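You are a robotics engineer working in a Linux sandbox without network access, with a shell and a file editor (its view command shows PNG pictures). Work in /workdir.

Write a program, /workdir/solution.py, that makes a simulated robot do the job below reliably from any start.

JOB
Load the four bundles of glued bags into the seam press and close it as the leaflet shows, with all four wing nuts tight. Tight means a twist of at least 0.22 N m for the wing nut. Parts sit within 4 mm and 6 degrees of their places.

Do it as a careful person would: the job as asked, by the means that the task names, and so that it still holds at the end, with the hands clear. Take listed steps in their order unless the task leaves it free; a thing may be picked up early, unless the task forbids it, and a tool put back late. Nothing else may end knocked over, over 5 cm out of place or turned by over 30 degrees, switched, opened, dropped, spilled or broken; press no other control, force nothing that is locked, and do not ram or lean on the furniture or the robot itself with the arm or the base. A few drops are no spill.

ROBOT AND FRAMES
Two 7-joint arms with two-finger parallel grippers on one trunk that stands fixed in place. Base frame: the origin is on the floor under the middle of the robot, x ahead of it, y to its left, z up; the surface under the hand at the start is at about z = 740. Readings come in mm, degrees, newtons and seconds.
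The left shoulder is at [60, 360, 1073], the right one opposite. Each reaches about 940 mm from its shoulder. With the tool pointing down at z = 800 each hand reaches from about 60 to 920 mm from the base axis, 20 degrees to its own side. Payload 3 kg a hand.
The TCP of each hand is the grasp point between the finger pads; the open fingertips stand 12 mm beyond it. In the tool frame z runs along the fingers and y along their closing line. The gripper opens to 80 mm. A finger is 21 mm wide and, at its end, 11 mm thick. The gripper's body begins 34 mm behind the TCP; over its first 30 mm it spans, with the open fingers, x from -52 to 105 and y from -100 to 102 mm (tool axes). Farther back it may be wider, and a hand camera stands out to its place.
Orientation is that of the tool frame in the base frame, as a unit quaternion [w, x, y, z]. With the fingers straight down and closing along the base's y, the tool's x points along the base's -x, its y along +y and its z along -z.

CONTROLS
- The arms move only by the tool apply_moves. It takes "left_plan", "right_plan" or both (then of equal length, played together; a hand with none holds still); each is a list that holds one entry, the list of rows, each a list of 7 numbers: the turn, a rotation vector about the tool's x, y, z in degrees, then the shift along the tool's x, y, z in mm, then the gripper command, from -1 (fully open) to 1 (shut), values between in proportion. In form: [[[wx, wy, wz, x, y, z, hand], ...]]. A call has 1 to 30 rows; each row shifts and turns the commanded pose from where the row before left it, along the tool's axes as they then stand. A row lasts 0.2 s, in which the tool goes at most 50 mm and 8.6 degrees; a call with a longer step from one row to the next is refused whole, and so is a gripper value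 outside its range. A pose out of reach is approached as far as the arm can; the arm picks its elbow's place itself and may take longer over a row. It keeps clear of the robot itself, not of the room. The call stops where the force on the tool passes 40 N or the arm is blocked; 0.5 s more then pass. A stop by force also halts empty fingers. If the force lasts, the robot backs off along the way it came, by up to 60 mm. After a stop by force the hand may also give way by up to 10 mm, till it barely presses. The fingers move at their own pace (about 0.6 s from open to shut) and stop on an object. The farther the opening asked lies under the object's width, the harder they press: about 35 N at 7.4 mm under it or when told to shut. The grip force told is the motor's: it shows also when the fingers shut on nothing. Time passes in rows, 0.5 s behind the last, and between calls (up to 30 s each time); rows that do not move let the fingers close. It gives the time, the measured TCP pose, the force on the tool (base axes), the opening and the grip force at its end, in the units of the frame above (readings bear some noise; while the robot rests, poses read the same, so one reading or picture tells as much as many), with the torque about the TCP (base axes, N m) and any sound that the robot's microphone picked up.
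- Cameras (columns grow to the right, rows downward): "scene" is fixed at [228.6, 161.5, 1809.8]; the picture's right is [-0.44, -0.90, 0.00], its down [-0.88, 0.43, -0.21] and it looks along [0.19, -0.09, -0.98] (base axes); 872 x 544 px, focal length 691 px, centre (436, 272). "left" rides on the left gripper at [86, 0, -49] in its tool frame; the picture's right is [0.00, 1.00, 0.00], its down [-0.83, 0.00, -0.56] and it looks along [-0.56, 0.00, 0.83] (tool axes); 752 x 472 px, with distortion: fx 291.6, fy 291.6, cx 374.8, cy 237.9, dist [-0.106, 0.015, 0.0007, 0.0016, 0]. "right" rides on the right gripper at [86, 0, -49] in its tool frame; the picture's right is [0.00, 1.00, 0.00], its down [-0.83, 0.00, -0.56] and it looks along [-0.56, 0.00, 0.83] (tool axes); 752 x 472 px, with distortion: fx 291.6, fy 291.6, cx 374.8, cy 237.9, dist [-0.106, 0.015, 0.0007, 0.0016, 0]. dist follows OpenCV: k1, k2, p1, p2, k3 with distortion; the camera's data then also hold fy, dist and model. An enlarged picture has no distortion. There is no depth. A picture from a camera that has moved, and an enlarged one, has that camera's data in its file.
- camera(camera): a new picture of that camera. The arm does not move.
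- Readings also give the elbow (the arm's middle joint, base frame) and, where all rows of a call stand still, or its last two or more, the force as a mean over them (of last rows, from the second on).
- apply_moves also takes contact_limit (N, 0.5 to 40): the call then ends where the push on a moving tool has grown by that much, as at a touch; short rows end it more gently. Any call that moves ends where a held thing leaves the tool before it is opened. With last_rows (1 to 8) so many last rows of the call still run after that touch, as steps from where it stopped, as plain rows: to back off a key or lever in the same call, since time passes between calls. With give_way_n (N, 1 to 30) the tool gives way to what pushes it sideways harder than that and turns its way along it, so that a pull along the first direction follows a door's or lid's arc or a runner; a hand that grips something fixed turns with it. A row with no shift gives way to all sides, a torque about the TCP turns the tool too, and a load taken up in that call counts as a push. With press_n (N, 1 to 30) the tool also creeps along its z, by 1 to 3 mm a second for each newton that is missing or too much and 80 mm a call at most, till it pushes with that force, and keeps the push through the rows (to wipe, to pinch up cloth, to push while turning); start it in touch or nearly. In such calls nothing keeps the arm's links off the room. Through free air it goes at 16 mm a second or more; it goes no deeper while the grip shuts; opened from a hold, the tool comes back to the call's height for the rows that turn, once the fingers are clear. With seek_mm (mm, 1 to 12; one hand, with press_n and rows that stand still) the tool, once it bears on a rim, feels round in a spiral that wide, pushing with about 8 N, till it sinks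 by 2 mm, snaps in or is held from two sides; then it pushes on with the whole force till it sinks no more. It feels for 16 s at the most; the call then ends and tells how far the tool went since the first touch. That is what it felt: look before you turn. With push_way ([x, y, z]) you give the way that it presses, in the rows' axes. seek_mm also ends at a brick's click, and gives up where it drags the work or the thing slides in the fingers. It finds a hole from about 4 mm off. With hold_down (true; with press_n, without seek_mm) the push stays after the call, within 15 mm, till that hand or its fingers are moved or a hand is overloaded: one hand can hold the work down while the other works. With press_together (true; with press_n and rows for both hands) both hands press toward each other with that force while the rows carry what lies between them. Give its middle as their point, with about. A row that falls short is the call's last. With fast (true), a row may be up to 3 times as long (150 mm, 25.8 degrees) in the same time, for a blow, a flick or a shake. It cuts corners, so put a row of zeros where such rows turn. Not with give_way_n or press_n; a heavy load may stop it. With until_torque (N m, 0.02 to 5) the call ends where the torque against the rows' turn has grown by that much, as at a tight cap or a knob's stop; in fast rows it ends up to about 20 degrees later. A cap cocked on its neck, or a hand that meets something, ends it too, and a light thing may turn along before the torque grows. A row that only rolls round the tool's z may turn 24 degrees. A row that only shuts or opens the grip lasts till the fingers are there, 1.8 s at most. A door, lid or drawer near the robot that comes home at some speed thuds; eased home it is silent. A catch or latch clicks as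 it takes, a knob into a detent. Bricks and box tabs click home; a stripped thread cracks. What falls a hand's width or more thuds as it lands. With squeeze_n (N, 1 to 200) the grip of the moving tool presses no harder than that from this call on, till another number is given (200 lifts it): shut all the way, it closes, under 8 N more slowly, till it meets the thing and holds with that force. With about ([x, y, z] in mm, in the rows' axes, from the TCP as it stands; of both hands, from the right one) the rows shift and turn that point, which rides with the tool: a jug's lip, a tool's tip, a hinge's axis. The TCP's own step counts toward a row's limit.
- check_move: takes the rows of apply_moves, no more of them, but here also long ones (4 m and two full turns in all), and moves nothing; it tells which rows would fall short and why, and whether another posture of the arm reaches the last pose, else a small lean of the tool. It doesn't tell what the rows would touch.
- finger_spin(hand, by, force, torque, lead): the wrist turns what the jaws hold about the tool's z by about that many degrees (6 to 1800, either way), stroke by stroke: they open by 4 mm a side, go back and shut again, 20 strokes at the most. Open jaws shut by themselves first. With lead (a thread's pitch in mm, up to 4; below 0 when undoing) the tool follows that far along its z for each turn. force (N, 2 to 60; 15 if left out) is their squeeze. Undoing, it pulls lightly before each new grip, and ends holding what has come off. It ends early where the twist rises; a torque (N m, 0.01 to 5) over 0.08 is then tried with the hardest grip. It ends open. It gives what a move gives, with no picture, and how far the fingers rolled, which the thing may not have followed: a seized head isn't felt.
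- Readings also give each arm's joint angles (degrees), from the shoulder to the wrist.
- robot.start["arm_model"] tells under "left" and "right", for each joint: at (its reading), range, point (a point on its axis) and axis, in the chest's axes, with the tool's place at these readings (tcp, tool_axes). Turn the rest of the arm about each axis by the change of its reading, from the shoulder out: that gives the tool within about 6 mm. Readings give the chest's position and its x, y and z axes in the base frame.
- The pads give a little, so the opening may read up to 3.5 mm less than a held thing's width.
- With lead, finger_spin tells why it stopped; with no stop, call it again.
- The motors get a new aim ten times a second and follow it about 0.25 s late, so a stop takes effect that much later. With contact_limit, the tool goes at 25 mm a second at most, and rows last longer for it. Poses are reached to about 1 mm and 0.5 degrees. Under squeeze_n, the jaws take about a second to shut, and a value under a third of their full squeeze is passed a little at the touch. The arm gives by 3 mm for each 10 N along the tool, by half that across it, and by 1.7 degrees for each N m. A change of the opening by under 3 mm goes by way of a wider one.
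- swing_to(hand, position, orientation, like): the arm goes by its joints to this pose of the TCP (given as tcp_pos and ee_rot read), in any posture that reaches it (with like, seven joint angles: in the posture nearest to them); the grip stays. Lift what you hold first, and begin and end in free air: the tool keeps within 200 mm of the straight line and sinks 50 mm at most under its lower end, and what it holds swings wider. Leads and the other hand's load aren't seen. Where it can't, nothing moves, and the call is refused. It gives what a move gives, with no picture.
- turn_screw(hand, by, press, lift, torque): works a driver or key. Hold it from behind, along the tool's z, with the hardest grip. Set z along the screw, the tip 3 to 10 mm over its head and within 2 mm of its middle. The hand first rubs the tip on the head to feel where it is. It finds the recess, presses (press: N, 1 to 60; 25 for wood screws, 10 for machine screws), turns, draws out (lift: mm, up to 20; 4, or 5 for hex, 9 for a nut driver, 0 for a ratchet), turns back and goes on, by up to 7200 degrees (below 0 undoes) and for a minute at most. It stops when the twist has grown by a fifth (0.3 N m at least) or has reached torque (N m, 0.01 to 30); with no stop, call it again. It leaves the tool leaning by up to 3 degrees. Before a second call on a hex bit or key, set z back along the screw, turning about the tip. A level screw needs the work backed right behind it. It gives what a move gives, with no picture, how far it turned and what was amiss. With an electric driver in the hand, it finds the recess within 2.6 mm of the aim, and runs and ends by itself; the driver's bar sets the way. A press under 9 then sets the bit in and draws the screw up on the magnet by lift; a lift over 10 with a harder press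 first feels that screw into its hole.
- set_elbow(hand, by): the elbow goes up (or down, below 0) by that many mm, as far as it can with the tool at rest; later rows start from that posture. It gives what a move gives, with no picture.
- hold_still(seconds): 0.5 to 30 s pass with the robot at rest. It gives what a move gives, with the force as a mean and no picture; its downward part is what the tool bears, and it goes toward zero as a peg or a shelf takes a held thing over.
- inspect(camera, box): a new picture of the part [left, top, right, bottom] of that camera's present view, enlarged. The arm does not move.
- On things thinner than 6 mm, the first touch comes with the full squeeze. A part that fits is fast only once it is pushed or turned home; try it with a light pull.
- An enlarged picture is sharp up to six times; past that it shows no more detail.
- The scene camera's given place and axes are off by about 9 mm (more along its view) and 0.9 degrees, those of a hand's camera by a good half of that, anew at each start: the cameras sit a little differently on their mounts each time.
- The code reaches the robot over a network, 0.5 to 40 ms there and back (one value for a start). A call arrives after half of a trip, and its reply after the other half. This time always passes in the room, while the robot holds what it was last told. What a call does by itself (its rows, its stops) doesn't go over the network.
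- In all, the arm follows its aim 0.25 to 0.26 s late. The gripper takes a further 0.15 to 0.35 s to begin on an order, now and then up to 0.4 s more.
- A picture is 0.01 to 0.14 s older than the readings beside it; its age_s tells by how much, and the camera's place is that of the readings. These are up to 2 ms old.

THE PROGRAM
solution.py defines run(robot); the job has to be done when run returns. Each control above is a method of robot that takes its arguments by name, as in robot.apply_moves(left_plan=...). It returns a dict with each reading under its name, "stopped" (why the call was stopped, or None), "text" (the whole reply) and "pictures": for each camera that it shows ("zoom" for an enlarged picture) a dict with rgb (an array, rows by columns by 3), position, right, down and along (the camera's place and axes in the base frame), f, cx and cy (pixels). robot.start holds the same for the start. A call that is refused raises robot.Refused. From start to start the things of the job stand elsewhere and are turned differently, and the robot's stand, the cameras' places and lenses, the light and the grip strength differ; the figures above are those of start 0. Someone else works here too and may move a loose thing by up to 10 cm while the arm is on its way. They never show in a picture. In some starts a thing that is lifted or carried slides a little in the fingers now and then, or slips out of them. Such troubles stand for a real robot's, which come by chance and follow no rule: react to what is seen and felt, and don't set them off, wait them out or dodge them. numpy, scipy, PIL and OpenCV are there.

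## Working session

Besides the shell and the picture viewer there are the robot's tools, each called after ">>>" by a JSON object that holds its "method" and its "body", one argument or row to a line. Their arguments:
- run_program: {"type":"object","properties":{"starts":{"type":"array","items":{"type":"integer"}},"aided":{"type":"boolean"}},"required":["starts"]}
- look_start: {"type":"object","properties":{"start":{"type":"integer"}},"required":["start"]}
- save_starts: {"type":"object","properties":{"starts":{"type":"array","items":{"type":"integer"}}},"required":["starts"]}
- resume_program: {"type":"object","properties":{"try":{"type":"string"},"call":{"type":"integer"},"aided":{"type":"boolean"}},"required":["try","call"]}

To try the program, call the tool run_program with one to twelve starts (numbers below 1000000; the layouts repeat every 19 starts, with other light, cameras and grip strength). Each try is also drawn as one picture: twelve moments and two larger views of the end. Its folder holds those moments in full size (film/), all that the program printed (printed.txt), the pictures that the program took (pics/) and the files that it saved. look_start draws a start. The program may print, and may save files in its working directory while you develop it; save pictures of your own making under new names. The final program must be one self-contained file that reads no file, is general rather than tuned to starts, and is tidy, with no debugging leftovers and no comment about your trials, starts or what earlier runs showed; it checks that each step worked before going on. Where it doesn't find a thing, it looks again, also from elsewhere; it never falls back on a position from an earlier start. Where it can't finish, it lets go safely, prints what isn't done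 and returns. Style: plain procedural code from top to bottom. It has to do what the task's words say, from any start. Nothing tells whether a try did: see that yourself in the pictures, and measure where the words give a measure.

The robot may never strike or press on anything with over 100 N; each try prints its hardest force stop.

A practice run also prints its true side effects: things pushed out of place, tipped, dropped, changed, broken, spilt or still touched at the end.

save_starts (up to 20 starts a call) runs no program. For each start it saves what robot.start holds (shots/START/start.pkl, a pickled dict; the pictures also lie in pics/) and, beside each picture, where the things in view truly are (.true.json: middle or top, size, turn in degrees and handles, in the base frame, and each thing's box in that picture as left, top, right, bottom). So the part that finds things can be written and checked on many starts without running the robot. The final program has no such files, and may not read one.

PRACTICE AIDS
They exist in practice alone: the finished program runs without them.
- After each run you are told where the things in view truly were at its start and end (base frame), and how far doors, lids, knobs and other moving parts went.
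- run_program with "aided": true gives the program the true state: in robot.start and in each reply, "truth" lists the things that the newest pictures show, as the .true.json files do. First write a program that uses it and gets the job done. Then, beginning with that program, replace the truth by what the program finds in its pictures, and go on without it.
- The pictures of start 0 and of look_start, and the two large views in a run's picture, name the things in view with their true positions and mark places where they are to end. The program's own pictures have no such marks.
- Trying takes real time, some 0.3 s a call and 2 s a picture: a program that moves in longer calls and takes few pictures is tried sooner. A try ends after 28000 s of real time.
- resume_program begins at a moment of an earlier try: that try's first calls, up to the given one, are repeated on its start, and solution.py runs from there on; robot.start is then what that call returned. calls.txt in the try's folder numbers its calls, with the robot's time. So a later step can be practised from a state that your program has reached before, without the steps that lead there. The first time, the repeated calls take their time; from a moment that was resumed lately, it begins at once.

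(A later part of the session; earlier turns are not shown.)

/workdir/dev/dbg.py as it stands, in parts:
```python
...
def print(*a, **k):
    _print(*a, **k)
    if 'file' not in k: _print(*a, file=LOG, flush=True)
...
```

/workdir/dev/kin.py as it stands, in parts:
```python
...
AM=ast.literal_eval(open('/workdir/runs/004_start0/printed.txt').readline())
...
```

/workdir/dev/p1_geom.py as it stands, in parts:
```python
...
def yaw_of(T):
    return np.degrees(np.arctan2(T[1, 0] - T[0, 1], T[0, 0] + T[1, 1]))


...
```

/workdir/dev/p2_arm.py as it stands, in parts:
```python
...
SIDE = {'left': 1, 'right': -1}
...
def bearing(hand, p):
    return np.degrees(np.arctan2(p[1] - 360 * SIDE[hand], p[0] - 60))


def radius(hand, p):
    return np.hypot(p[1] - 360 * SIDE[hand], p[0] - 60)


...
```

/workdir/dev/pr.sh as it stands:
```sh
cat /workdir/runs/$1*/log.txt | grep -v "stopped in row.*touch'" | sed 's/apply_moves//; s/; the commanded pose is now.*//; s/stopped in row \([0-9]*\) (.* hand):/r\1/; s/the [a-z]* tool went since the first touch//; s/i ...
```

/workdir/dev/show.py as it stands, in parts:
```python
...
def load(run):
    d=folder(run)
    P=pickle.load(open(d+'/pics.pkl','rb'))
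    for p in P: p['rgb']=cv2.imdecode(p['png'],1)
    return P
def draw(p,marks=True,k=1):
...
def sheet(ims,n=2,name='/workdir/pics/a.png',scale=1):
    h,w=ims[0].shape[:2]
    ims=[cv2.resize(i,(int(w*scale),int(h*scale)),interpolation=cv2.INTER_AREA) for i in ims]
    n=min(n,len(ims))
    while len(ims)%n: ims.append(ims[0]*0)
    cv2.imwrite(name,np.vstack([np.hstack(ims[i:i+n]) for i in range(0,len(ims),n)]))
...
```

```bash
cd /workdir/runs; grep -l " probe " */printed.txt */log.txt 2>/dev/null; grep -h " probe " $(grep -l " probe " */printed.txt | head -1) | cut -c1-100 | head -20; bash ../dev/pr.sh 041_start55 150 | sed -n '/STEP 0/,$p' | grep -v "spot\|survey" | cut -c1-130| sed -n '1,110p'
```

```text
028_start11/printed.txt
[103 101s] probe 0 20 True [-1.11 20.9  11.82]
[106 104s] probe 0 31 True [-0.98 31.29 10.01]
[109 109s] probe 0 34 True [-1.46 33.89 -2.69]
[112 114s] probe 0 37 True [-0.38 37.39 -3.29]
[115 119s] probe 0 40 True [ 0.31 40.1  -4.28]
[118 125s] probe 0 43 True [  0.99  43.34 -25.1 ]
[121 132s] probe 0 46 True [  0.62  47.8  -22.58]
[124 139s] probe 0 50 True [ -0.19  49.75 -23.88]
[127 146s] probe 0 55 True [  0.39  55.04 -22.47]
[130 152s] probe 0 60 True [ -0.17  59.24 -22.97]
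[133 159s] probe 0 70 True [  0.71  71.09 -24.1 ]
[136 167s] probe 0 85 True [ -0.16  85.55 -29.01]
[139 175s] probe 0 100 True [ -0.63 100.83 -32.68]
[142 184s] probe 0 108 True [ -0.87 109.03 -54.21]
[145 191s] probe -20 65 True [-20.04  64.46 -26.25]
[148 197s] probe -35 65 True [-35.07  64.66 -32.33]
[151 205s] probe -45 65 True [-44.03  64.48 -41.46]
[154 212s] probe -16 40 True [-15.78  40.7  -25.42]
[157 219s] probe -16 25 True [-15.82  25.    -5.02]
[160 225s] probe -20 0 True [-18.83   1.1  -32.78]
[84 81s] STEP 0
[84 81s] SHIFT to [502.6 -83.47 754.5 ] 0.0 part lean 0.0
[84 81s] FETCH clamp bar right [464.43 -41.13 739.31] rel [24. 0. 14.5] 6.14 0.0 open 32.85 cost 0.2
[90 95s] press right [-0.15 -1.04 -0.18 0.09 0.04 0.05] 0.89
[90 95s] fit right clamp bar [-0.46 1.06 0.03 -0.01 -0.01 -0.06] 0.93
[90 95s] fit right wing nut [-1. 1.33 -0.22 -0.01 0.01 -0.01] 0.97
[90 95s] fit right clamp bar [-0.32 1.31 -0.69 -0. 0. 0.07] 0.98
[90 95s] gap 8.13
[92 100s] fit right clamp bar [ 0.23 -0.51 -0.02 0. 0. -0.18] 0.88
[94 105s] opening 23.3 [-1.4 -0.5 0.7 -0.04 0. 0.02]
[98 116s] left 7.1
[101 120s] SHIFT to [440. 120. 754.] 0.0 part lean 0.0
[101 120s] FETCH washer right [433.73 116.73 739.89] rel [ 0. 0. 14.] -52.59 0.0 open 31.36 cost 0.11
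[106 130s] press right [ 0.24 -1.48 -0.34 0.06 0.04 -0.2 ] 0.95
[106 130s] fit right top board [-0.63 -0.85 -1.37 0.04 0.07 -0.15] 0.97
[106 130s] fit right middle board [-0.45 -2.22 -1.54 -0.03 0.04 -0.12] 0.96
[106 130s] fit right clamp bar [ 0.68 -0.93 -0.08 0. 0. -0.1 ] 0.95
[107 130s] fit right washer [-0.69 -0.29 -1.75 0.03 -0. 0. ] 0.96
[107 130s] gap 7.61
[109 135s] fit right washer [ 0.67 0.52 0.24 -0.01 0. -0. ] 0.97
[111 140s] opening 20.9 [-0.3 0.1 -0.3 0.02 -0.01 -0.03]
[115 149s] left 5.0
[118 153s] SHIFT to [ 340. -200. 764.23] 24.0 part lean nan
[118 153s] FETCH wing nut left [ 287.21 -164.12 740.13] rel [ 0. 0. 24.23] 14.95 24.0 open 52 cost 2.88
[121 162s] ! swing refused left [ 560.2 340.1 1230.2] [ 281.59 -212.6 953.99]
[125 170s] press left [-0.92 -0.83 -1.25 0.12 -0.14 -0.01] 0.93
[126 170s] fit left wing nut [ 0.11 2.42 -0.31 -0. 0. 0.2 ] 0.79
[126 170s] gap 21.29
[128 175s] fit left wing nut [ 0.31 -0.61 -0.05 -0. 0. 0.11] 0.72
[130 181s] opening 40.9 [0.6 0.1 0.1 0.01 0.01 0.01]
[135 194s] left 5.9
[138 198s] FETCH bundle right [ 435.38 -246.83 739.46] rel [19. 0. 24.] 21.99 0.0 open 65 cost 0.63
[145 211s] fit right bundle [-1.36 1.03 -0.46 -0.01 0.02 -0.03] 1.0
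[145 211s] fit right bundle [-1.42 0.69 -0.87 -0. 0.07 -0.09] 1.0
[145 211s] gap 16.23
[147 216s] fit right bundle [ 0.3 0.98 0.46 -0. 0.01 0.05] 0.98
[149 221s] opening 53.9 [0.3 0.2 0.4 0.03 0.05 0.02]
[153 230s] in hand [ 0.17 0.31 0.45 -0.02 -0.02 0.02] 0.98
[153 230s] fit right bed [-0. -0.5 -0.36 0.01 0.02 0.11] 1.0
[156 235s] left 3.41
[161 241s] fit right bed [ 0.07 0.66 -2.05 0.01 0.02 -0.09] 0.97
[161 241s] fit right bundle [ 0.21 0.45 -2.16 0.04 0.05 0.25] 1.0
[161 241s] STEP 1
[161 241s] SHIFT to [ 440.18 -172. 759.5 ] 0.0 part lean 0.0
[161 241s] FETCH clamp bar left [410.68 -24.54 739.49] rel [-12. 0. 19.5] 4.35 0.0 open 28.87 cost 8.65
[168 253s] press left [-0.29 -1.18 0.46 0. -0.05 0.09] 0.94
[168 253s] fit left clamp bar [ 0.63 -0.32 -0.17 -0. 0. 0.17] 0.92
[168 253s] fit left clamp bar [-0.19 -1.26 -1.09 0. -0.03 -0.09] 0.98
[168 253s] gap 3.33
[170 259s] fit left clamp bar [-1.2 -0.58 1.28 0. 0.05 -0.01] 0.96
[172 263s] opening 23.3 [-1. 1.8 3.7 -0.11 0.08 -0.04]
[176 274s] left 4.9
[179 278s] FETCH bundle right [ 531.27 -288.1 739.61] rel [19. 0. 24.] 25.93 0.0 open 65 cost 0.67
[186 289s] fit right bundle [-2.04 0.58 -0.4 -0. 0.06 -0.16] 0.99
[186 289s] gap 32.64
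[188 294s] fit right bundle [ 1.01 0.12 0.08 -0. 0. 0.11] 0.98
[190 300s] opening 54.6 [ 0.7 -1. -0.8 0.11 -0.02 -0.02]
[194 308s] in hand [-0.1 0.23 0.67 -0.03 -0.05 0.19] 0.97
[194 308s] fit right bed [0. 0. 0. 0. 0. 0.] 0.0
The bundle was not put in: the press is not where it was seen; looking again.
[198 323s] left 7.5
[210 339s] press left [-1.56 0.67 2.43 0.12 0.25 -0.04] 0.92
[225 349s] FETCH bundle right [ 533.02 -289.3 741.67] rel [19. 0. 24.] 26.16 0.0 open 65 cost 0.67
[231 362s] fit right bundle [-0.12 -0.44 -2.59 -0. 0.05 -0.01] 0.99
[231 362s] gap 29.31
[233 367s] fit right bundle [-0.11 -0.8 1.65 -0. 0.01 -0.13] 0.96
[235 372s] opening 54.2 [-0.4 -0.5 1.1 0.01 0. -0.02]
[239 381s] in hand [-0.36 0.24 0.55 -0.02 0.07 0.22] 0.97
[239 381s] fit right bed [-0.09 -0.97 -0. 0. -0. -0.07] 0.46
The bundle was not put in: the press is not where it was seen; looking again.
[243 395s] left 6.4
[255 412s] press left [ 1.1 -2.06 -1.18 -0.05 0.02 -0.09] 0.92
[263 418s] FETCH bundle right [ 536.28 -288.47 740.01] rel [19. 0. 24.] 26.38 0.0 open 65 cost 0.67
[269 430s] fit right bundle [ 0.01 0.96 -0.23 -0.01 0.03 -0.1 ] 0.99
[269 430s] gap 28.45
[271 435s] fit right bundle [ 1.24 0.47 -0.37 -0. 0.01 0.06] 0.97
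[273 440s] opening 54.4 [-0.4 -0.4 -0.1 0.05 0.02 -0.03]
[277 449s] in hand [ 0.9 0.3 -2.84 -0.03 -4.1 0.05] 0.97
[277 449s] fit right bed [ 0.6 1.88 0.17 -0. 0. -0.02] 0.88
[280 455s] left 5.47
[285 461s] fit right bed [ 0.06 -1.43 -0.32 -0.02 0. 0.01] 0.96
[285 461s] fit right bundle [ 0.06 -1.05 -0.21 0.03 0.09 -0.27] 1.0
[285 461s] STEP 2
[285 461s] FETCH middle board right [315.78 286.11 738.86] rel [ 0. 0. 19.5] -24.12 0.0 open 26 cost 0.0
[292 470s] fit right middle board [ 0.79 1.01 -0.91 0.03 -0.07 0.07] 0.98
[292 470s] gap 28.68
[294 475s] fit right middle board [ 0.59 -0.75 2.44 -0.04 -0. -0.2 ] 0.88
[296 480s] opening 15.3 [-0.6 -0.9 0.1 0. 0.13 0.05]
[298 482s] press left [ 0.11 1.85 0.21 -0.06 -0.07 -0.02] 0.94
[300 486s] in hand [ 0.34 0.17 -0.25 -0.16 -0.04 0.01] 0.94
[302 487s] fit left middle board [ 0.34 0.17 -0.25 -0.09 0.02 -0.09] 0.94
[304 492s] hop [0. 0.] False -9.3 [ 0. -0.9 -3. -0.02 0.03 0.01]
[306 498s] left 3.8
[311 504s] fit right middle board [-0.88 -0.11 -1.15 -0.07 0.01 -0.42] 0.91
[311 504s] press right [-0.42 -0.47 -1.19 0.06 0.17 -0.19] 0.86
[311 504s] STEP 3
[311 504s] FETCH bundle left [ 259.84 -319.56 740.23] rel [ 8. -0. 24.] 24.78 0.0 open 65 cost 0.03
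[314 510s] ! swing refused left [ 690.9 340.9 1229.9] [ 260.34 -311.57 964.23]
[319 521s] fit left bundle [-0.39 2.45 -1.21 -0. -0.07 -0.05] 0.99
[319 521s] fit left bundle [-0.79 2.19 -1.24 -0.01 -0.08 -0.08] 0.99
[319 521s] gap 12.03
[320 526s] * ["left hand out of reach, approached as far as the arm can: row 19 (row 19: the arm would meet the robot's body; shor
[321 526s] fit left bundle [-1.7 -0.36 0.83 -0. 0.02 0. ] 0.97
[322 526s] * ["left hand out of reach, approached as far as the arm can: row 2 (row 2: the arm would meet the robot's body; short 
[323 528s] opening 0.0 [-0.2 -0.1 0.6 0.03 -0.04 0. ]
The bundle was not gripped; looking again.
[330 538s] press left [-0.95 -0.37 0.77 0.13 0.18 0.13] 0.89
[338 545s] FETCH bundle left [ 258.34 -319.64 739.51] rel [ 8. -0. 24.] 24.84 0.0 open 65 cost 0.03
[340 551s] ! swing refused left [ 560.5 258.4 1229.8] [ 258.86 -311.65 963.51]
[344 561s] fit left bundle [-1.3 0.2 0.51 -0.01 0.01 -0.01] 0.99
```

```bash
cd /workdir/runs; grep -h "out of reach\|refused" */log.txt */printed.txt | cut -c1-420 | sort -u | head -30; cd ../dev; cat kin.py | head -60; python - <<'E'
import pickle
exec(open('p1_geom.py').read());exec(open('p2_arm.py').read())
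L=pickle.load(open('layouts.pkl','rb'))
for i in range(19):
    for n,T in L[i]:
        p=T[:3,3]
        ok=[h for h in SIDE if 330<radius(h,p)<760 and -SIDE[h]*bearing(h,p)<64]
        if not ok and n!='leaflet': print(i,n,p.round(),round(yaw_of(T)),[(h,round(radius(h,p)),round(-SIDE[h]*bearing(h,p))) for h in SIDE])
E
```

```text
[100 110s]     * apply_moves ['left hand out of reach, approached as far as the arm can: row 1 (row 1: the arm is stretched; short by 38.0 mm and 0.0 degrees)']
[103 114s]     * apply_moves ['left hand out of reach, approached as far as the arm can: row 14 (row 14: the arm would meet the other arm; short by 0.0 mm and 4.0 degrees)']
[107 120s]     * apply_moves ['left hand out of reach, approached as far as the arm can: row 1 (row 1: the arm would meet the other arm; short by 41.0 mm and 0.0 degrees)']
[108 120s]     * apply_moves ['left hand out of reach, approached as far as the arm can: row 1 (row 1: the arm would meet the other arm; short by 7.0 mm and 0.0 degrees)']
[121 162s]     ! swing refused left [ 560.2  340.1 1230.2] [ 281.59 -212.6   953.99]
[136 151s]     * apply_moves ['left hand out of reach, approached as far as the arm can: row 9 (row 9: the arm is stretched; short by 1.0 mm and 4.0 degrees)']
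[139 156s]     * apply_moves ['left hand out of reach, approached as far as the arm can: row 1 (row 1: the arm is stretched; short by 31.0 mm and 0.0 degrees)']
[141 138s]     * apply_moves ['right hand out of reach, approached as far as the arm can: row 15 (row 15: joint 5, 7 at its end (1 is at the shoulder); short by 4.0 mm and 5.0 degrees)']
[168 207s]     ! swing refused right [ 559.9 -218.7 1229.6] [267.86 207.78 934.58]
[169 213s]     * apply_moves ['right hand out of reach, approached as far as the arm can: row 30 (row 30: the arm would meet the other arm; short by 20.0 mm and 5.0 degrees)']
[170 197s]     * apply_moves ['right hand out of reach, approached as far as the arm can: row 6 (row 6: the arm is stretched; short by 6.0 mm and 4.0 degrees)']
[170 214s]     * apply_moves ['right hand out of reach, approached as far as the arm can: row 1 (row 1: the arm would meet the other arm; short by 7.0 mm and 2.0 degrees)']
[172 216s]     * apply_moves ['right hand out of reach, approached as far as the arm can: row 2 (row 2: the arm would meet the other arm; short by 23.0 mm and 2.0 degrees)']
[173 202s]     * apply_moves ['right hand out of reach, approached as far as the arm can: row 1 (row 1: the arm is stretched; short by 39.0 mm and 0.0 degrees)']
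[175 218s]     * apply_moves ["right hand out of reach, approached as far as the arm can: row 2 (row 2: the arm would meet the robot's body; short by 1.0 mm and 0.0 degrees)"]
[176 219s]     * apply_moves ["right hand out of reach, approached as far as the arm can: row 1 (row 1: the arm would meet the robot's body; short by 2.0 mm and 0.0 degrees)"]
[178 220s]     * apply_moves ["right hand out of reach, approached as far as the arm can: row 1 (row 1: the arm would meet the robot's body; short by 1.0 mm and 0.0 degrees)"]
[179 221s]     * apply_moves ["right hand out of reach, approached as far as the arm can: row 1 (row 1: the arm would meet the robot's body; short by 2.0 mm and 0.0 degrees)"]
[180 281s]     * apply_moves ['right hand out of reach, approached as far as the arm can: row 1 (row 1: joint 7 at its end (1 is at the shoulder); short by 7.0 mm and 0.0 degrees)']
[182 224s]     * apply_moves ['right hand out of reach, approached as far as the arm can: row 1 (row 1: the arm would meet the other arm; short by 3.0 mm and 0.0 degrees)']
[182 282s]     * apply_moves ['right hand out of reach, approached as far as the arm can: row 1 (row 1: joint 7 at its end (1 is at the shoulder); short by 1.0 mm and 0.0 degrees)']
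[183 225s]     * apply_moves ['right hand out of reach, approached as far as the arm can: row 1 (row 1: the arm would meet the other arm; short by 8.0 mm and 0.0 degrees)']
[183 283s]     * apply_moves ['right hand out of reach, approached as far as the arm can: row 1 (row 1: joint 7 at its end (1 is at the shoulder); short by 3.0 mm and 0.0 degrees)']
[20 42s]   call 20 apply_moves stopped in row 2 (left hand): the arm was blocked (forearm on something outside); the commanded pose is now the measured one ["left hand out of reach, approached as far as the arm can: row 2 (row 2: the arm would meet the robot's body; short by 9.0 mm and 0.0 degrees)", 'the left forearm leant on something, up to 75 N', 'hardest press of base, trunk or arm so far: 192 N', 'stops so far:
[20 42s] [300. 285. 890.] err [  5.6   24.7  -48.     0.24   1.7    0.16] [ 46.7 -46.3 -40.9 173.7 -38.8  52.6 -47.9] [ -25.4  530.5 1337.9] ["left hand out of reach, approached as far as the arm can: row 2 (row 2: the arm would meet the robot's body; short by 9.0 mm and 0.0 degrees)", 'the left forearm leant on something, up to 75 N', 'hardest press of base, trunk or arm so far: 192 N', 'stops so far: 2', 'stopped i
[202 249s]     ! swing refused right [ 560.  -220.3 1229.6] [267.01 206.96 933.96]
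[203 255s]     * apply_moves ['right hand out of reach, approached as far as the arm can: row 30 (row 30: the arm would meet the other arm; short by 21.0 mm and 5.0 degrees)']
[204 256s]     * apply_moves ['right hand out of reach, approached as far as the arm can: row 1 (row 1: the arm would meet the other arm; short by 7.0 mm and 2.0 degrees)']
[206 258s]     * apply_moves ['right hand out of reach, approached as far as the arm can: row 1 (row 1: the arm would meet the other arm; short by 8.0 mm and 1.0 degrees)']
import numpy as np,re,ast
from scipy.spatial.transform import Rotation
from scipy.optimize import least_squares
from p1_geom import *
AM=ast.literal_eval(open('/workdir/runs/004_start0/printed.txt').readline())
DOWN=np.diag([-1.,1,-1])
def fk(h,q):
    m=AM[h];T=frame((0,0,1073));pts=[]
    for a,p,x,v in zip(m['at'],m['point'],m['axis'],q):
        pts.append(put(T,p))
        R=Rotation.from_rotvec(np.array(x)*(v-a),degrees=True).as_matrix()
        T=T@frame(p-R@np.array(p),R)
    return T@frame(m['tcp'],np.array(m['tool_axes']).T),np.array(pts)
def ik(h,G,q0,fix):
    def f(q):
        e=untwist(inv(G)@fk(h,q)[0]); return np.r_[e[:3],e[3:]*3,(q[fix]-q0[fix])]
    s=least_squares(f,q0); return s.x,np.abs(s.fun).max()
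if __name__=='__main__':
    np.set_printoptions(suppress=True,precision=0,linewidth=200)
    for x,y in((349,367),(300,285)):
      for z in (760,866):
        G=frame((x,y,z),turn('z',-90)@DOWN)
        print(x,y,z)
        for sg in (1,-1):
          q=np.array([0,-20,0,170,0,30,-90.])
          for d in range(0,131,15):
            q[6]=-90-np.degrees(np.arctan2(y-360,x-60))+sg*d
            q,e=ik('left',G,q,6); print('  ',sg*d,q,round(e,1),'elbow',fk('left',q)[1][3],'wrist',fk('left',q)[1][4])
0 bundle [ 327. -224.  740.] 99 [('left', 642, 65), ('right', 300, 27)]
0 middle board [352. 367. 740.] -91 [('left', 292, -1), ('right', 783, 68)]
1 bundle [ 315. -221.  740.] -95 [('left', 634, 66), ('right', 290, 29)]
1 middle board [342. 435. 740.] -96 [('left', 292, -15), ('right', 844, 70)]
2 bundle [ 284. -248.  740.] -93 [('left', 648, 70), ('right', 250, 27)]
2 middle board [332. 327. 740.] -95 [('left', 274, 7), ('right', 739, 68)]
2 washer [216. 158. 740.] -106 [('left', 255, 52), ('right', 541, 73)]
3 bundle [ 312. -281.  740.] 100 [('left', 689, 69), ('right', 264, 17)]
3 middle board [357. 266. 740.] -95 [('left', 312, 18), ('right', 693, 65)]
4 bundle [ 304. -358.  740.] -98 [('left', 758, 71), ('right', 244, 0)]
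4 middle board [371. 311. 740.] -79 [('left', 315, 9), ('right', 740, 65)]
5 bundle [ 286. -385.  740.] -90 [('left', 779, 73), ('right', 227, -6)]
5 bundle [ 363. -311.  740.] -88 [('left', 736, 66), ('right', 307, 9)]
5 middle board [300. 285. 740.] -87 [('left', 251, 17), ('right', 688, 70)]
5 washer [217.  17. 740.] 13 [('left', 377, 65), ('right', 408, 67)]
6 bundle [ 312. -284.  740.] -78 [('left', 692, 69), ('right', 263, 17)]
6 middle board [365. 311. 740.] -90 [('left', 309, 9), ('right', 737, 66)]
7 bundle [ 300. -286.  740.] -91 [('left', 689, 70), ('right', 251, 17)]
7 middle board [342. 316. 740.] -91 [('left', 285, 9), ('right', 732, 67)]
8 bundle [ 316. -251.  740.] -97 [('left', 662, 67), ('right', 278, 23)]
8 middle board [357. 277. 740.] -84 [('left', 308, 16), ('right', 703, 65)]
9 bundle [ 307. -375.  740.] -69 [('left', 775, 71), ('right', 247, -3)]
9 middle board [360. 327. 740.] -97 [('left', 302, 6), ('right', 750, 66)]
9 washer [ 309. -243.  740.] 145 [('left', 652, 68), ('right', 275, 25)]
10 bundle [ 323. -263.  740.] -93 [('left', 676, 67), ('right', 280, 20)]
10 middle board [381. 311. 740.] -90 [('left', 325, 9), ('right', 744, 64)]
10 washer [271. 118. 740.] -177 [('left', 321, 49), ('right', 522, 66)]
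13 bundle [ 321. -297.  740.] -91 [('left', 707, 68), ('right', 268, 14)]
13 middle board [357. 309. 740.] -88 [('left', 301, 10), ('right', 732, 66)]
14 bundle [ 313. -238.  740.] -91 [('left', 649, 67), ('right', 281, 26)]
14 middle board [370. 314. 740.] -86 [('left', 313, 8), ('right', 742, 65)]
14 washer [270. 107. 740.] -149 [('left', 329, 50), ('right', 512, 66)]
14 washer [ 275. -128.  740.] -119 [('left', 533, 66), ('right', 316, 47)]
14 bundle [ 314. -238.  740.] -91 [('left', 650, 67), ('right', 282, 26)]
15 bundle [ 336. -234.  740.] -88 [('left', 655, 65), ('right', 303, 25)]
15 middle board [361. 378. 740.] -92 [('left', 302, -3), ('right', 797, 68)]
16 bundle [ 332. -309.  740.] 93 [('left', 722, 68), ('right', 277, 11)]
16 middle board [369. 315. 740.] -88 [('left', 312, 8), ('right', 742, 65)]
17 bundle [ 258. -321.  740.] -94 [('left', 709, 74), ('right', 202, 11)]
17 bundle [ 344. -336.  740.] -86 [('left', 752, 68), ('right', 285, 5)]
17 middle board [316. 286. 740.] -91 [('left', 266, 16), ('right', 695, 68)]
18 bundle [ 324. -269.  740.] -95 [('left', 682, 67), ('right', 279, 19)]
18 middle board [370. 287. 740.] -87 [('left', 318, 13), ('right', 717, 64)]
```

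```bash
cd /workdir/runs; grep -h "out of reach" 041_start55/log.txt | cut -c1-300 | head -4; grep -c "out of reach" 04*/log.txt 03[4-9]*/log.txt; cd ../dev; python - <<'E'
from kin import *
np.set_printoptions(suppress=True,precision=0,linewidth=200)
print(AM['left'])
E
```

```text
[320 526s]     * apply_moves ["left hand out of reach, approached as far as the arm can: row 19 (row 19: the arm would meet the robot's body; short by 4.0 mm and 0.0 degrees)"]
[322 526s]     * apply_moves ["left hand out of reach, approached as far as the arm can: row 2 (row 2: the arm would meet the robot's body; short by 2.0 mm and 0.0 degrees)"]
[345 565s]     * apply_moves ["left hand out of reach, approached as far as the arm can: row 18 (row 18: the arm would meet the robot's body; short by 2.0 mm and 0.0 degrees)"]
[347 566s]     * apply_moves ["left hand out of reach, approached as far as the arm can: row 1 (row 1: the arm would meet the robot's body; short by 1.0 mm and 0.0 degrees)"]
040_start39/log.txt:0
041_start46/log.txt:0
041_start47/log.txt:0
041_start48/log.txt:0
041_start49/log.txt:0
041_start50/log.txt:13
041_start51/log.txt:0
041_start52/log.txt:0
041_start53/log.txt:0
041_start54/log.txt:0
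041_start55/log.txt:14
038_start13/log.txt:7
038_start9/log.txt:9
039_start1/log.txt:0
039_start11/log.txt:5
{'at': [-18.7, -17.11, 0.42, 147.71, 0.17, 49.4, -18.42], 'range': [[-164.0, 164.0], [-99.0, 99.0], [-164.0, 164.0], [6.0, 174.0], [-164.0, 164.0], [-33.0, 179.0], [-209.0, 119.0]], 'point': [[60.0, 360.0, 0.0], [60.0, 360.0, 0.0], [-28.1, 330.2, 302.0], [46.8, 354.9, 326.3], [374.5, 463.7, 139.0], [374.5, 463.7, 139.0], [457.9, 491.5, 32.0]], 'axis': [[0.0, 0.0, -1.0], [-0.3206, 0.9472, 0.0], [0.2787, 0.0943, -0.9557], [-0.314, 0.9494, 0.0021], [-0.7204, -0.2397, 0.6508], [-0.3159, 0.9488, -0.0002], [0.0, 0.0002, 1.0]], 'slides': [False, False, False, False, False, False, False], 'tcp': [457.9, 491.5, -68.0], 'tool_axes': [[-1.0, 0.0001, 0.0], [0.0001, 1.0, -0.0002], [0.0, -0.0002, -1.0]]}
```

View /workdir/runs/041_start55/film.png

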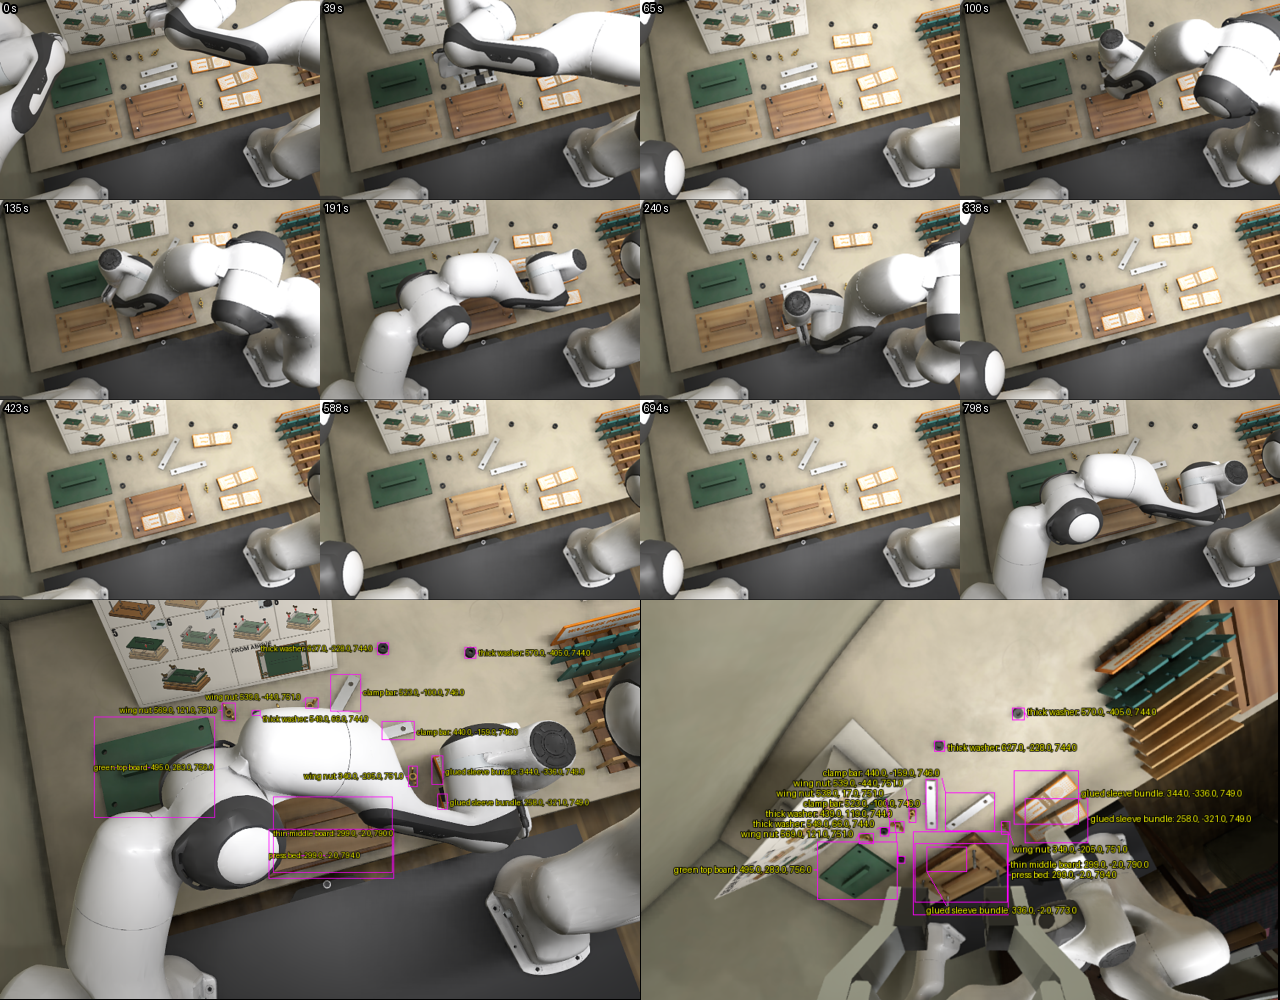

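```bash
cd /workdir/dev; grep -h " probe " ../runs/028_start11/printed.txt | cut -c1-100 | tail -12; grep -E "in hand|fit .* (bed|middle board)" ../runs/041_start53/log.txt | sed -n 1,22p | cut -c1-100; grep -E "in hand" ../runs/034_start38/log.txt ../runs/034_start38/printed.txt | head -3; ls ../runs/034_start38
```

```text
[160 225s] probe -20 0 True [-18.83   1.1  -32.78]
[163 232s] probe -35 0 True [-34.73  -0.   -34.18]
[166 239s] probe -48 0 True [-49.43  -0.1  -44.78]
[169 249s] probe -58 0 False [-58.51   2.01 -63.13]
[172 258s] probe -66 0 False [-66.81   3.12 -61.61]
[175 266s] probe 20 0 True [ 19.53   1.23 -34.27]
[178 275s] probe 35 0 False [ 35.31  -1.47 -61.04]
[181 285s] probe 50 0 False [ 49.7    0.87 -62.18]
[184 295s] probe 65 0 False [ 66.32   0.36 -63.62]
[187 303s] probe 80 0 True [ 81.4    0.53 -55.9 ]
[190 312s] probe 95 0 True [ 95.18  -1.34 -48.09]
[193 321s] probe 110 0 False [109.19  -0.38 -62.07]
[208 323s]     in hand [-0.35  0.01  0.14 -0.23 -0.08 -0.39] 0.98
[208 323s]     fit right bed [-0.71  1.32 -0.86  0.02  0.01  0.29] 0.9
[216 335s]     fit right bed [ 0.44 -0.56 -0.46 -0.01  0.02 -0.14] 0.95
[229 363s]     in hand [ 0.21  0.05  0.16  0.05 -0.03 -0.16] 0.99
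[229 363s]     fit right bed [-0.42  0.89  0.15  0.    0.01 -0.11] 0.88
[237 374s]     fit right bed [-0.16 -0.6   0.02 -0.03  0.01  0.07] 0.92
[244 384s]     fit right middle board [-1.15 -1.46  0.52  0.01  0.03 -0.07] 0.99
[246 389s]     fit right middle board [ 0.85  0.14 -1.32  0.02 -0.04 -0.06] 0.95
[252 400s]     in hand [-1.18 -0.27 -4.33  0.11  3.51 -0.1 ] 0.91
[254 401s]     fit left middle board [-1.36  1.62 -0.38 -0.2   0.07  0.11] 0.97
[263 418s]     fit right middle board [-0.07 -1.08 -0.7  -0.29  0.   -0.39] 0.99
[278 448s]     in hand [ 0.14 -0.01  0.22 -0.03  0.02 -0.19] 0.97
[278 448s]     fit left middle board [-3.37  1.88  0.77 -0.   -0.02 -0.14] 0.92
[286 460s]     fit left middle board [ 0.68 -2.59 -0.93  0.   -0.02  0.02] 0.97
[299 485s]     in hand [-0.09 -0.02  0.45 -0.03 -0.18  0.04] 0.98
[299 485s]     fit left middle board [-0.96  1.8   0.24  0.   -0.01  0.32] 0.82
[307 496s]     fit left middle board [ 0.38 -0.03 -0.97  0.01 -0.01 -0.42] 0.91
[322 522s]     in hand [ 0.04  0.09  0.22 -0.19  0.04  0.01] 1.0
[348 566s]     in hand [-0.37 -0.08 -0.3   0.14 -0.66 -0.08] 0.91
[381 620s]     in hand [-0.19  0.09  0.23 -0.01  0.22  0.19] 1.0
[403 654s]     in hand [ 0.13 -0.04  0.27  0.06 -0.58  0.  ] 0.98
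[407 659s]     in hand [ 0.23  0.07  0.19 -0.05 -0.03  0.  ] 0.97
../runs/034_start38/printed.txt:[88 119s]     in hand [-1.29 -0.09 -3.36  1.1   1.12 -1.98] 0.92
../runs/034_start38/printed.txt:[106 154s]     in hand [-0.45  0.08  0.92  0.2   1.22 -0.98] 0.91
../runs/034_start38/printed.txt:[127 199s]     in hand [-0.42 -0.08 -0.04  0.   -0.29  0.15] 0.97
calls.txt
film.png
pics.pkl
points.pkl
printed.txt
solution.py
state.pklgrep: ../runs/034_start38/log.txt: No such file or directory
```

```bash
cd /workdir/dev; python - <<'E'
from show import *
A=load('34.38');B=load('41.53')
ims=[draw(p) for p in A if p['call'] in (127,165)]+[draw(p) for p in B if p['call'] in (278,286,299,307)]
sheet(ims,2,scale=.85)
E
```

```text
(no output)
```

View /workdir/pics/a.png

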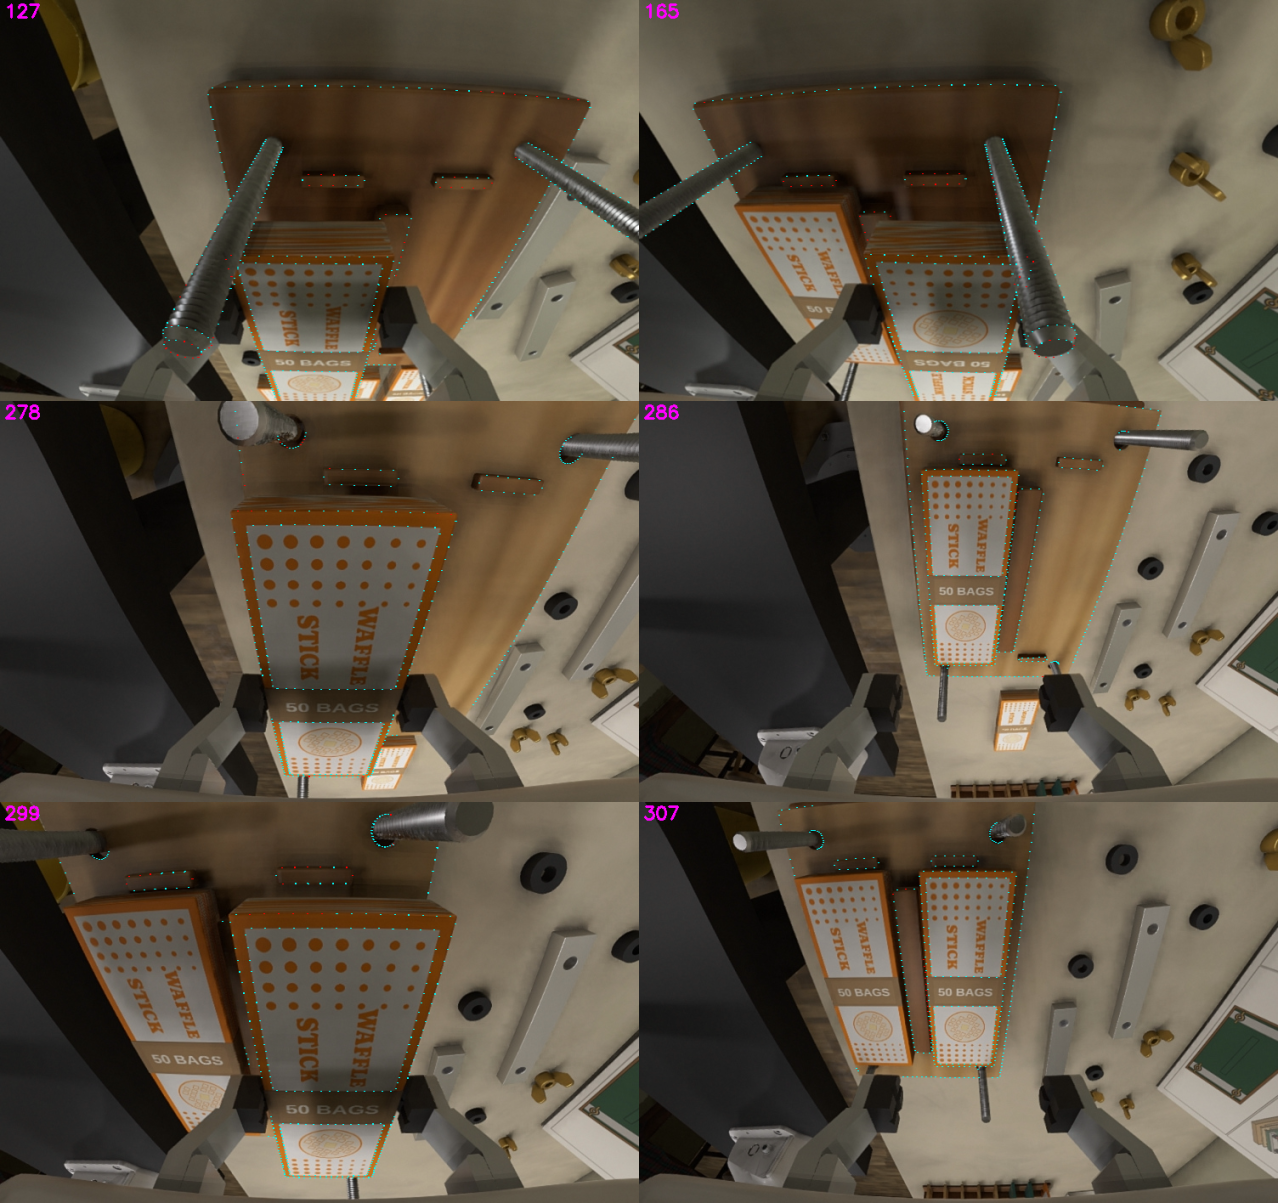

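```bash
cd /workdir/dev; bash pr.sh 041_start46 150 | sed -n '/FETCH bundle/,/STEP 3/p' | cut -c1-120 | grep -v "gap \|fit .* wing\|fit .* washer" | head -100
```

```text
[102 138s] FETCH bundle right [ 527.92 -288.87 740.21] rel [19. 0. 24.] 39.08 0.0 open 65 cost 0.64
[109 151s] fit right bundle [ 0.8 0.21 -0.58 0.01 0.04 -0.15] 0.99
[111 156s] fit right bundle [-0.04 -0.3 0.63 -0. -0. 0.04] 0.99
[113 161s] opening 54.2 [-0.1 0.1 -0.3 0.04 0.01 0.01]
[117 169s] in hand [ 0.24 0.58 0.1 0.15 -0.14 0.2 ] 0.98
[117 169s] fit right bed [ 2.21 -0.29 0.73 -0.01 0.05 -0.32] 0.98
[120 175s] left 6.96
[125 181s] fit right bed [-3.52 0.29 -0.26 0. 0. -0.14] 0.92
[125 181s] fit right bundle [ 0.06 0.3 2.36 -0.11 1.59 0.18] 1.0
The bundle does not lie at its place; looking again.
[134 194s] press left [-0.85 1.14 -0.3 -0.09 -0.07 0.46] 0.85
[137 194s] spot wing nut [0.95] [ 612.13 -212.66 739.12] 0.21
[137 194s] survey left {} 0
[143 202s] spot wing nut [0.94] [669.13 272.47 738.96] 0.1
[143 202s] survey right {} 0
[150 214s] fit left bed [ 1.49 -0.58 -0.44 0.01 0. 0.01] 0.94
[150 214s] fit left bundle [-5.58 1.08 2.23 0.1 2.06 0.27] 1.0
[150 214s] FETCH bundle left [433.48 -12.66 765.57] rel [-19. 0. 24.] 3.33 0.0 open 65 cost 0.6
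[155 220s] press left [-0.35 -0.51 1.16 -0.02 0.02 0.11] 0.96
[155 220s] fit left bundle [0.4 0.53 1.27 0. 0.04 0.16] 1.0
[157 225s] fit left bundle [ 2.99 -0.92 -0.01 -0.01 -0.02 0.37] 0.75
[159 230s] opening 54.0 [ 1. 0. 0.3 0.04 -0.03 -0.04]
[160 233s] * ['r9 the held thing left the tool
The bundle slipped out of the fingers; looking again.
[167 241s] press left [-1.99 0.39 -0.39 -0.16 0.02 -0.07] 0.83
[170 241s] spot wing nut [0.4] [668.68 273.91 738.89] 0.32
[171 241s] spot bundle [0.29] [435.86 -10.91 879.8 ] 0.16
[172 241s] spot bundle [1.0] [ 680.37 -359.26 738.13] 0.27
[173 241s] spot wing nut [0.95] [ 611.54 -211.91 738.07] 0.21
[174 241s] spot bundle [0.29] [501.44 93.31 739.28] 0.02
[175 241s] spot wing nut [0.93, 0.28] [663.79 277.07 740.29] 0.42
[177 241s] spot bundle [1.0] [436.6 -20.79 769.83] 1.31
[178 241s] spot bundle [0.91] [437.7 -15.2 779.87] 0.6
[179 241s] spot bundle [0.74] [440.53 -6.19 793.57] 0.88
[179 241s] spot bundle [0.83, 0.93, 0.81, 0.98, 0.82, 0.83, 0.98] [436.25 -21.75 768.3 ] 1.88
[179 241s] survey left {'bundle': 1} 3
[185 269s] spot wing nut [0.96] [668.78 275.01 740.14] 0.17
[186 269s] spot bundle [0.35] [437.69 -13.34 878.82] 0.25
[187 269s] spot bundle [0.96] [439.19 -23.19 768.5 ] 2.83
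[187 269s] survey right {} 3
[187 269s] FETCH bundle left [439.19 -23.19 768.5 ] rel [-19. 0. 24.] 4.91 0.0 open 63.99 cost 0.77
[193 281s] press left [ 1.98 1.39 -0.13 -0.01 0.09 0.1 ] 0.97
[193 281s] fit left clamp bar [-0.72 1.35 -0.25 0. -0. 0.26] 0.99
[193 281s] fit left bundle [-1.39 1.62 -1.66 -0. -0.04 0.42] 0.99
[195 286s] fit left bundle [-0.22 1.02 -1.3 -0. -0.02 -0.01] 0.97
[197 291s] opening 54.1 [ 0.1 -0.9 0.4 -0.02 0.01 0.04]
[201 297s] in hand [ 0.64 -0.34 -0.31 -0.04 -0.19 -0.06] 0.98
[201 297s] fit left bed [-0.4 0.99 -0.02 -0. 0. 0.1 ] 0.85
[204 303s] left 3.73
[209 309s] fit left bed [-0.3 -1.47 -0.09 0.02 0. -0.18] 0.95
[209 309s] fit left bundle [ 0.31 0.66 -0.05 0.01 0.03 -0.17] 1.0
[209 309s] STEP 1
[209 309s] FETCH bundle left [ 414.5 -241.71 739.45] rel [-19. 0. 24.] 11.95 0.0 open 65 cost 0.64
[216 320s] press left [0. 0. 0. 0. 0. 0.] 0.0
[216 320s] fit left bundle [-2.25 0.86 -0.56 -0. -0.03 0.29] 0.99
[216 320s] fit left bundle [-1.63 1.08 -0.4 0. 0.02 0.31] 1.0
[218 325s] fit left bundle [-1.56 -0.9 -0.75 -0. 0. -0.03] 0.99
[220 330s] opening 53.8 [ 0.4 -0.4 0.3 -0.01 0.01 0.03]
[224 338s] in hand [ 0.16 -0.05 0.09 0.39 -0. 0.34] 0.98
[224 338s] fit left bed [ 3.86 -1.34 0.25 0.01 -0.01 -0.2 ] 0.87
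[227 344s] left 9.18
[232 350s] fit left bed [-2.14 0.8 -0.38 0.02 -0.01 0.03] 0.89
[232 350s] fit left bundle [-1.36 -2.47 2.46 0.11 1.66 -0.2 ] 0.99
The bundle does not lie at its place; looking again.
[239 357s] press left [-1.46 1.99 -1.33 0.01 -0.1 0.19] 0.85
[242 357s] spot wing nut [0.96] [ 613.98 -212.58 738.25] 0.22
[242 357s] survey left {} 0
[247 364s] survey right {} 0
[254 377s] fit left bed [ 1.06 -1.97 1.6 0.01 0. -0.07] 0.95
[254 377s] fit left bundle [-4.34 0.29 4.82 0.05 2.12 -0.33] 0.98
[254 377s] FETCH bundle left [360.96 -14.47 766.8 ] rel [-19. 0. 24.] 9.05 0.0 open 61.4 cost 2.55
[259 382s] press left [-0.35 0.82 -0.13 0.05 -0.02 0.01] 0.94
[259 382s] fit left clamp bar [-2.34 0.54 -0.02 -0.01 -0.01 0.23] 0.96
[259 382s] fit left bundle [ 0.08 -0.84 -0.45 0. 0.03 0.05] 0.99
[261 387s] fit left bundle [ 1.28 1.35 0.46 -0.01 0.03 0.46] 0.75
[263 393s] opening 53.9 [ 0.3 -0.6 -0.7 0.08 -0.02 -0.06]
[267 398s] in hand [-1.68 -0.26 -2.05 0.03 2.42 -0.01] 0.98
[267 398s] fit left bed [ 1.09 0.22 0.12 -0. -0.01 0.19] 0.89
[270 404s] left 5.12
[275 410s] fit left bed [-0.92 -0.66 -0.18 0.02 0.01 -0.07] 0.95
[275 410s] fit left bundle [ 0.41 0.46 -0.26 -0.03 0.01 0.06] 1.0
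[275 410s] STEP 2
[275 410s] SHIFT to [ 396.37 -261.18 763.38] 36.0 part lean 0.0
[275 410s] FETCH clamp bar left [278.6 -67.13 738.17] rel [-60. 0. 23.38] 19.35 36.0 open 29.93 cost 13.01
[278 416s] ! swing refused left [360.1 -28.5 949.8] [ 274.83 -197.61 938.64]
[282 423s] press left [-0.76 0.87 -0.27 -0.01 0.08 0.08] 0.85
[282 423s] fit left clamp bar [ 0.73 -0.13 0.01 0. -0.02 0.2 ] 1.0
[284 428s] fit left clamp bar [-0.12 -1.05 0.39 0. -0.01 -0.06] 0.99
[286 433s] opening 22.9 [0.5 0.3 0.1 0. 0.02 0. ]
[291 448s] left 8.6
[294 452s] FETCH middle board right [359.81 278.22 738.43] rel [ 0. 0. 19.5] -14.52 0.0 open 26 cost 0.03
[301 465s] fit right middle board [-0.74 3.54 0.75 0.04 -0.03 -0.37] 0.96
[303 470s] fit right middle board [ 0.51 -0.21 -0.63 0.01 0.01 0.17] 0.92
[305 475s] opening 15.5 [ 0.4 -1.9 3.9 -0.19 -0.2 -0.08]
[307 477s] press left [ 0.81 -1.03 0.21 0.02 0.03 0.48] 0.42
[309 481s] in hand [ 0.15 0.52 0.36 -0.13 0.23 -0.36] 0.95
[311 482s] fit left middle board [ 0.34 -0.47 -0.71 -0.19 0.05 0.25] 0.92
The middle board was not put in: the press is not where it was seen; looking again.
[315 494s] left 6.8
[327 512s] press left [ 0. -4.39 0.61 0.02 -0.1 -1.24] 0.35
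```

```bash
cd /workdir/dev; for s in 49 50 52 53; do echo == $s; bash pr.sh 041_start$s 200 | grep -B7 "looking again" | cut -c1-190; done
```

```text
== 49
[97 92s] press left [ 0. 1.87 0.43 0.01 -0.04 0.19] 0.79
[97 92s] fit left middle board [ 2.42 0.11 2.58 -0.09 -0.05 0.15] 0.96
[97 92s] fit left washer [ 2.53 0.97 -0.09 0. 0.01 0. ] 0.95
[97 92s] fit left top board [ 6.15 -0.47 -0.44 0.13 -0.03 0.12] 0.88
[98 92s] fit left washer [ 2.14 -1.21 0.73 -0.01 0.01 -0. ] 0.96
[98 92s] gap 6.98
[100 98s] fit left washer [ 0.12 0.39 -0.09 -0. 0. -0. ] 0.02
The washer is not where it was seen; looking again.
== 50
[130 153s] left 4.8
[133 157s] SHIFT to [540. 240. 755.92] 12.0 part lean 0.0
[133 157s] FETCH washer right [335.66 95.26 739.21] rel [ 0. 0. 15.92] 79.18 12.0 open 32 cost 1.71
[140 173s] press right [ 0.49 -0.39 1.54 0.02 0.03 -0.12] 0.95
[141 173s] fit right washer [ 0.76 0.46 0.85 0.01 -0.08 -0. ] 0.96
[141 173s] gap 13.21
[143 178s] fit right washer [ 0.63 0.26 0.09 -0. 0. 0. ] 0.06
The washer is not where it was seen; looking again.
--
[174 216s] gap 11.04
[175 218s] * ["right hand out of reach, approached as far as the arm can: row 2 (row 2: the arm would meet the robot's body; short by 1.0 mm and 0.0 degrees)"]
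[176 219s] * ["right hand out of reach, approached as far as the arm can: row 1 (row 1: the arm would meet the robot's body; short by 2.0 mm and 0.0 degrees)"]
[177 219s] fit right washer [-1.02 -1.64 0.08 0. 0. -0. ] 0.98
[178 220s] * ["right hand out of reach, approached as far as the arm can: row 1 (row 1: the arm would meet the robot's body; short by 1.0 mm and 0.0 degrees)"]
[179 221s] * ["right hand out of reach, approached as far as the arm can: row 1 (row 1: the arm would meet the robot's body; short by 2.0 mm and 0.0 degrees)"]
[180 222s] opening 0.1 [-0.8 -0.6 0. -0.04 0.03 -0.02]
The washer was not gripped; looking again.
--
[206 258s] * ['right hand out of reach, approached as far as the arm can: row 1 (row 1: the arm would meet the other arm; short by 8.0 mm and 1.0 degrees)']
[207 258s] press right [-0.5 0.28 -0.24 -0.09 -0.02 0.04] 0.88
[207 258s] fit right middle board [ 1.55 -0.91 -0.64 0. 0.02 -0.15] 0.99
[208 258s] fit right washer [ 0.59 1.25 -0.29 0. 0.09 -0. ] 0.94
[208 258s] gap 11.06
[209 262s] * ['the right wrist leant on something, up to 4 N', 'r9 the arm was blocked (arm near the other arm)
[209 262s] blocked [-60.44 -8.03 149.58 3.21 0.61 -4.87] [ 0. 0.5 0.2 -0.01 0.01 0.02]
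The washer could not be reached: the hand touched something; looking again.
== 52
[95 116s] FETCH wing nut right [679.41 33.53 740.37] rel [ 0. 0. 24.88] 68.54 36.0 open 51.16 cost 4.58
[100 123s] fit right clamp bar [ 0.07 1.58 0.01 -0.01 0. -0.1 ] 0.95
[101 123s] fit right wing nut [ 1.17 2.43 0.07 0.05 0.02 -0.77] 0.85
[101 123s] gap 9.15
[103 128s] fit right wing nut [-0.34 -1.3 -0.04 0. 0. 0.23] 0.76
[105 134s] opening 40.7 [ 0.6 -0.5 0.4 -0.03 0.02 0.02]
[108 146s] * ['the right forearm leant on something, up to 26 N', 'r12 the arm was blocked
The wing nut met something on its way; looking again.
--
[135 189s] FETCH wing nut right [676.41 35.62 740.27] rel [ 0. 0. 24.88] 67.61 36.0 open 52 cost 4.46
[141 201s] fit right clamp bar [ 1.57 -0.25 -0.14 -0.01 0. 0.11] 1.0
[142 201s] fit right wing nut [ 2.13 0.8 -0.1 0.07 0.02 -0.05] 0.88
[142 201s] gap 9.77
[144 206s] fit right wing nut [-1.05 0.81 0.05 -0. 0. 0.07] 0.81
[146 212s] opening 40.9 [-0.1 -0.1 -0.4 -0.02 0. -0.01]
[149 223s] * ['the right forearm leant on something, up to 21 N', 'r11 the arm was blocked (forearm on something outside)
The wing nut met something on its way; looking again.
--
[176 266s] FETCH wing nut right [673.99 42.03 740.15] rel [ 0. 0. 24.88] 66.94 36.0 open 52 cost 4.46
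[182 278s] fit right clamp bar [-2. -0.29 0.29 -0. 0.02 0.02] 0.92
[183 278s] fit right wing nut [-0.59 -0.18 0.21 0.09 0.01 -0.19] 0.91
[183 278s] gap 11.06
[185 283s] fit right wing nut [ 1.21 0.69 -0.07 -0. 0. 0.15] 0.77
[187 288s] opening 40.7 [ 0.1 -0.1 -0.3 0. 0. -0.02]
[190 300s] * ['the right forearm leant on something, up to 25 N', 'r11 the arm was blocked (forearm on something outside)
The wing nut slipped out of the fingers; looking again.
== 53
[133 192s] fit right bundle [-0.16 -0. 0.99 -0. -0.04 0.08] 0.99
[133 192s] fit right bundle [ 0.16 0.78 0.62 0.02 -0.02 0.02] 1.0
[134 192s] fit right washer [ 0.95 -0.65 0.31 0.07 -0.01 -0. ] 0.98
[134 192s] gap 9.43
[136 197s] fit right washer [-0.12 0.43 -0.66 0. 0. 0. ] 0.97
[138 202s] opening 20.4 [-0.6 -0.1 -0.7 0.03 0.01 -0.01]
[139 205s] * ['heard: thud', 'r10 the held thing left the tool
The washer slipped out of the fingers; looking again.
```

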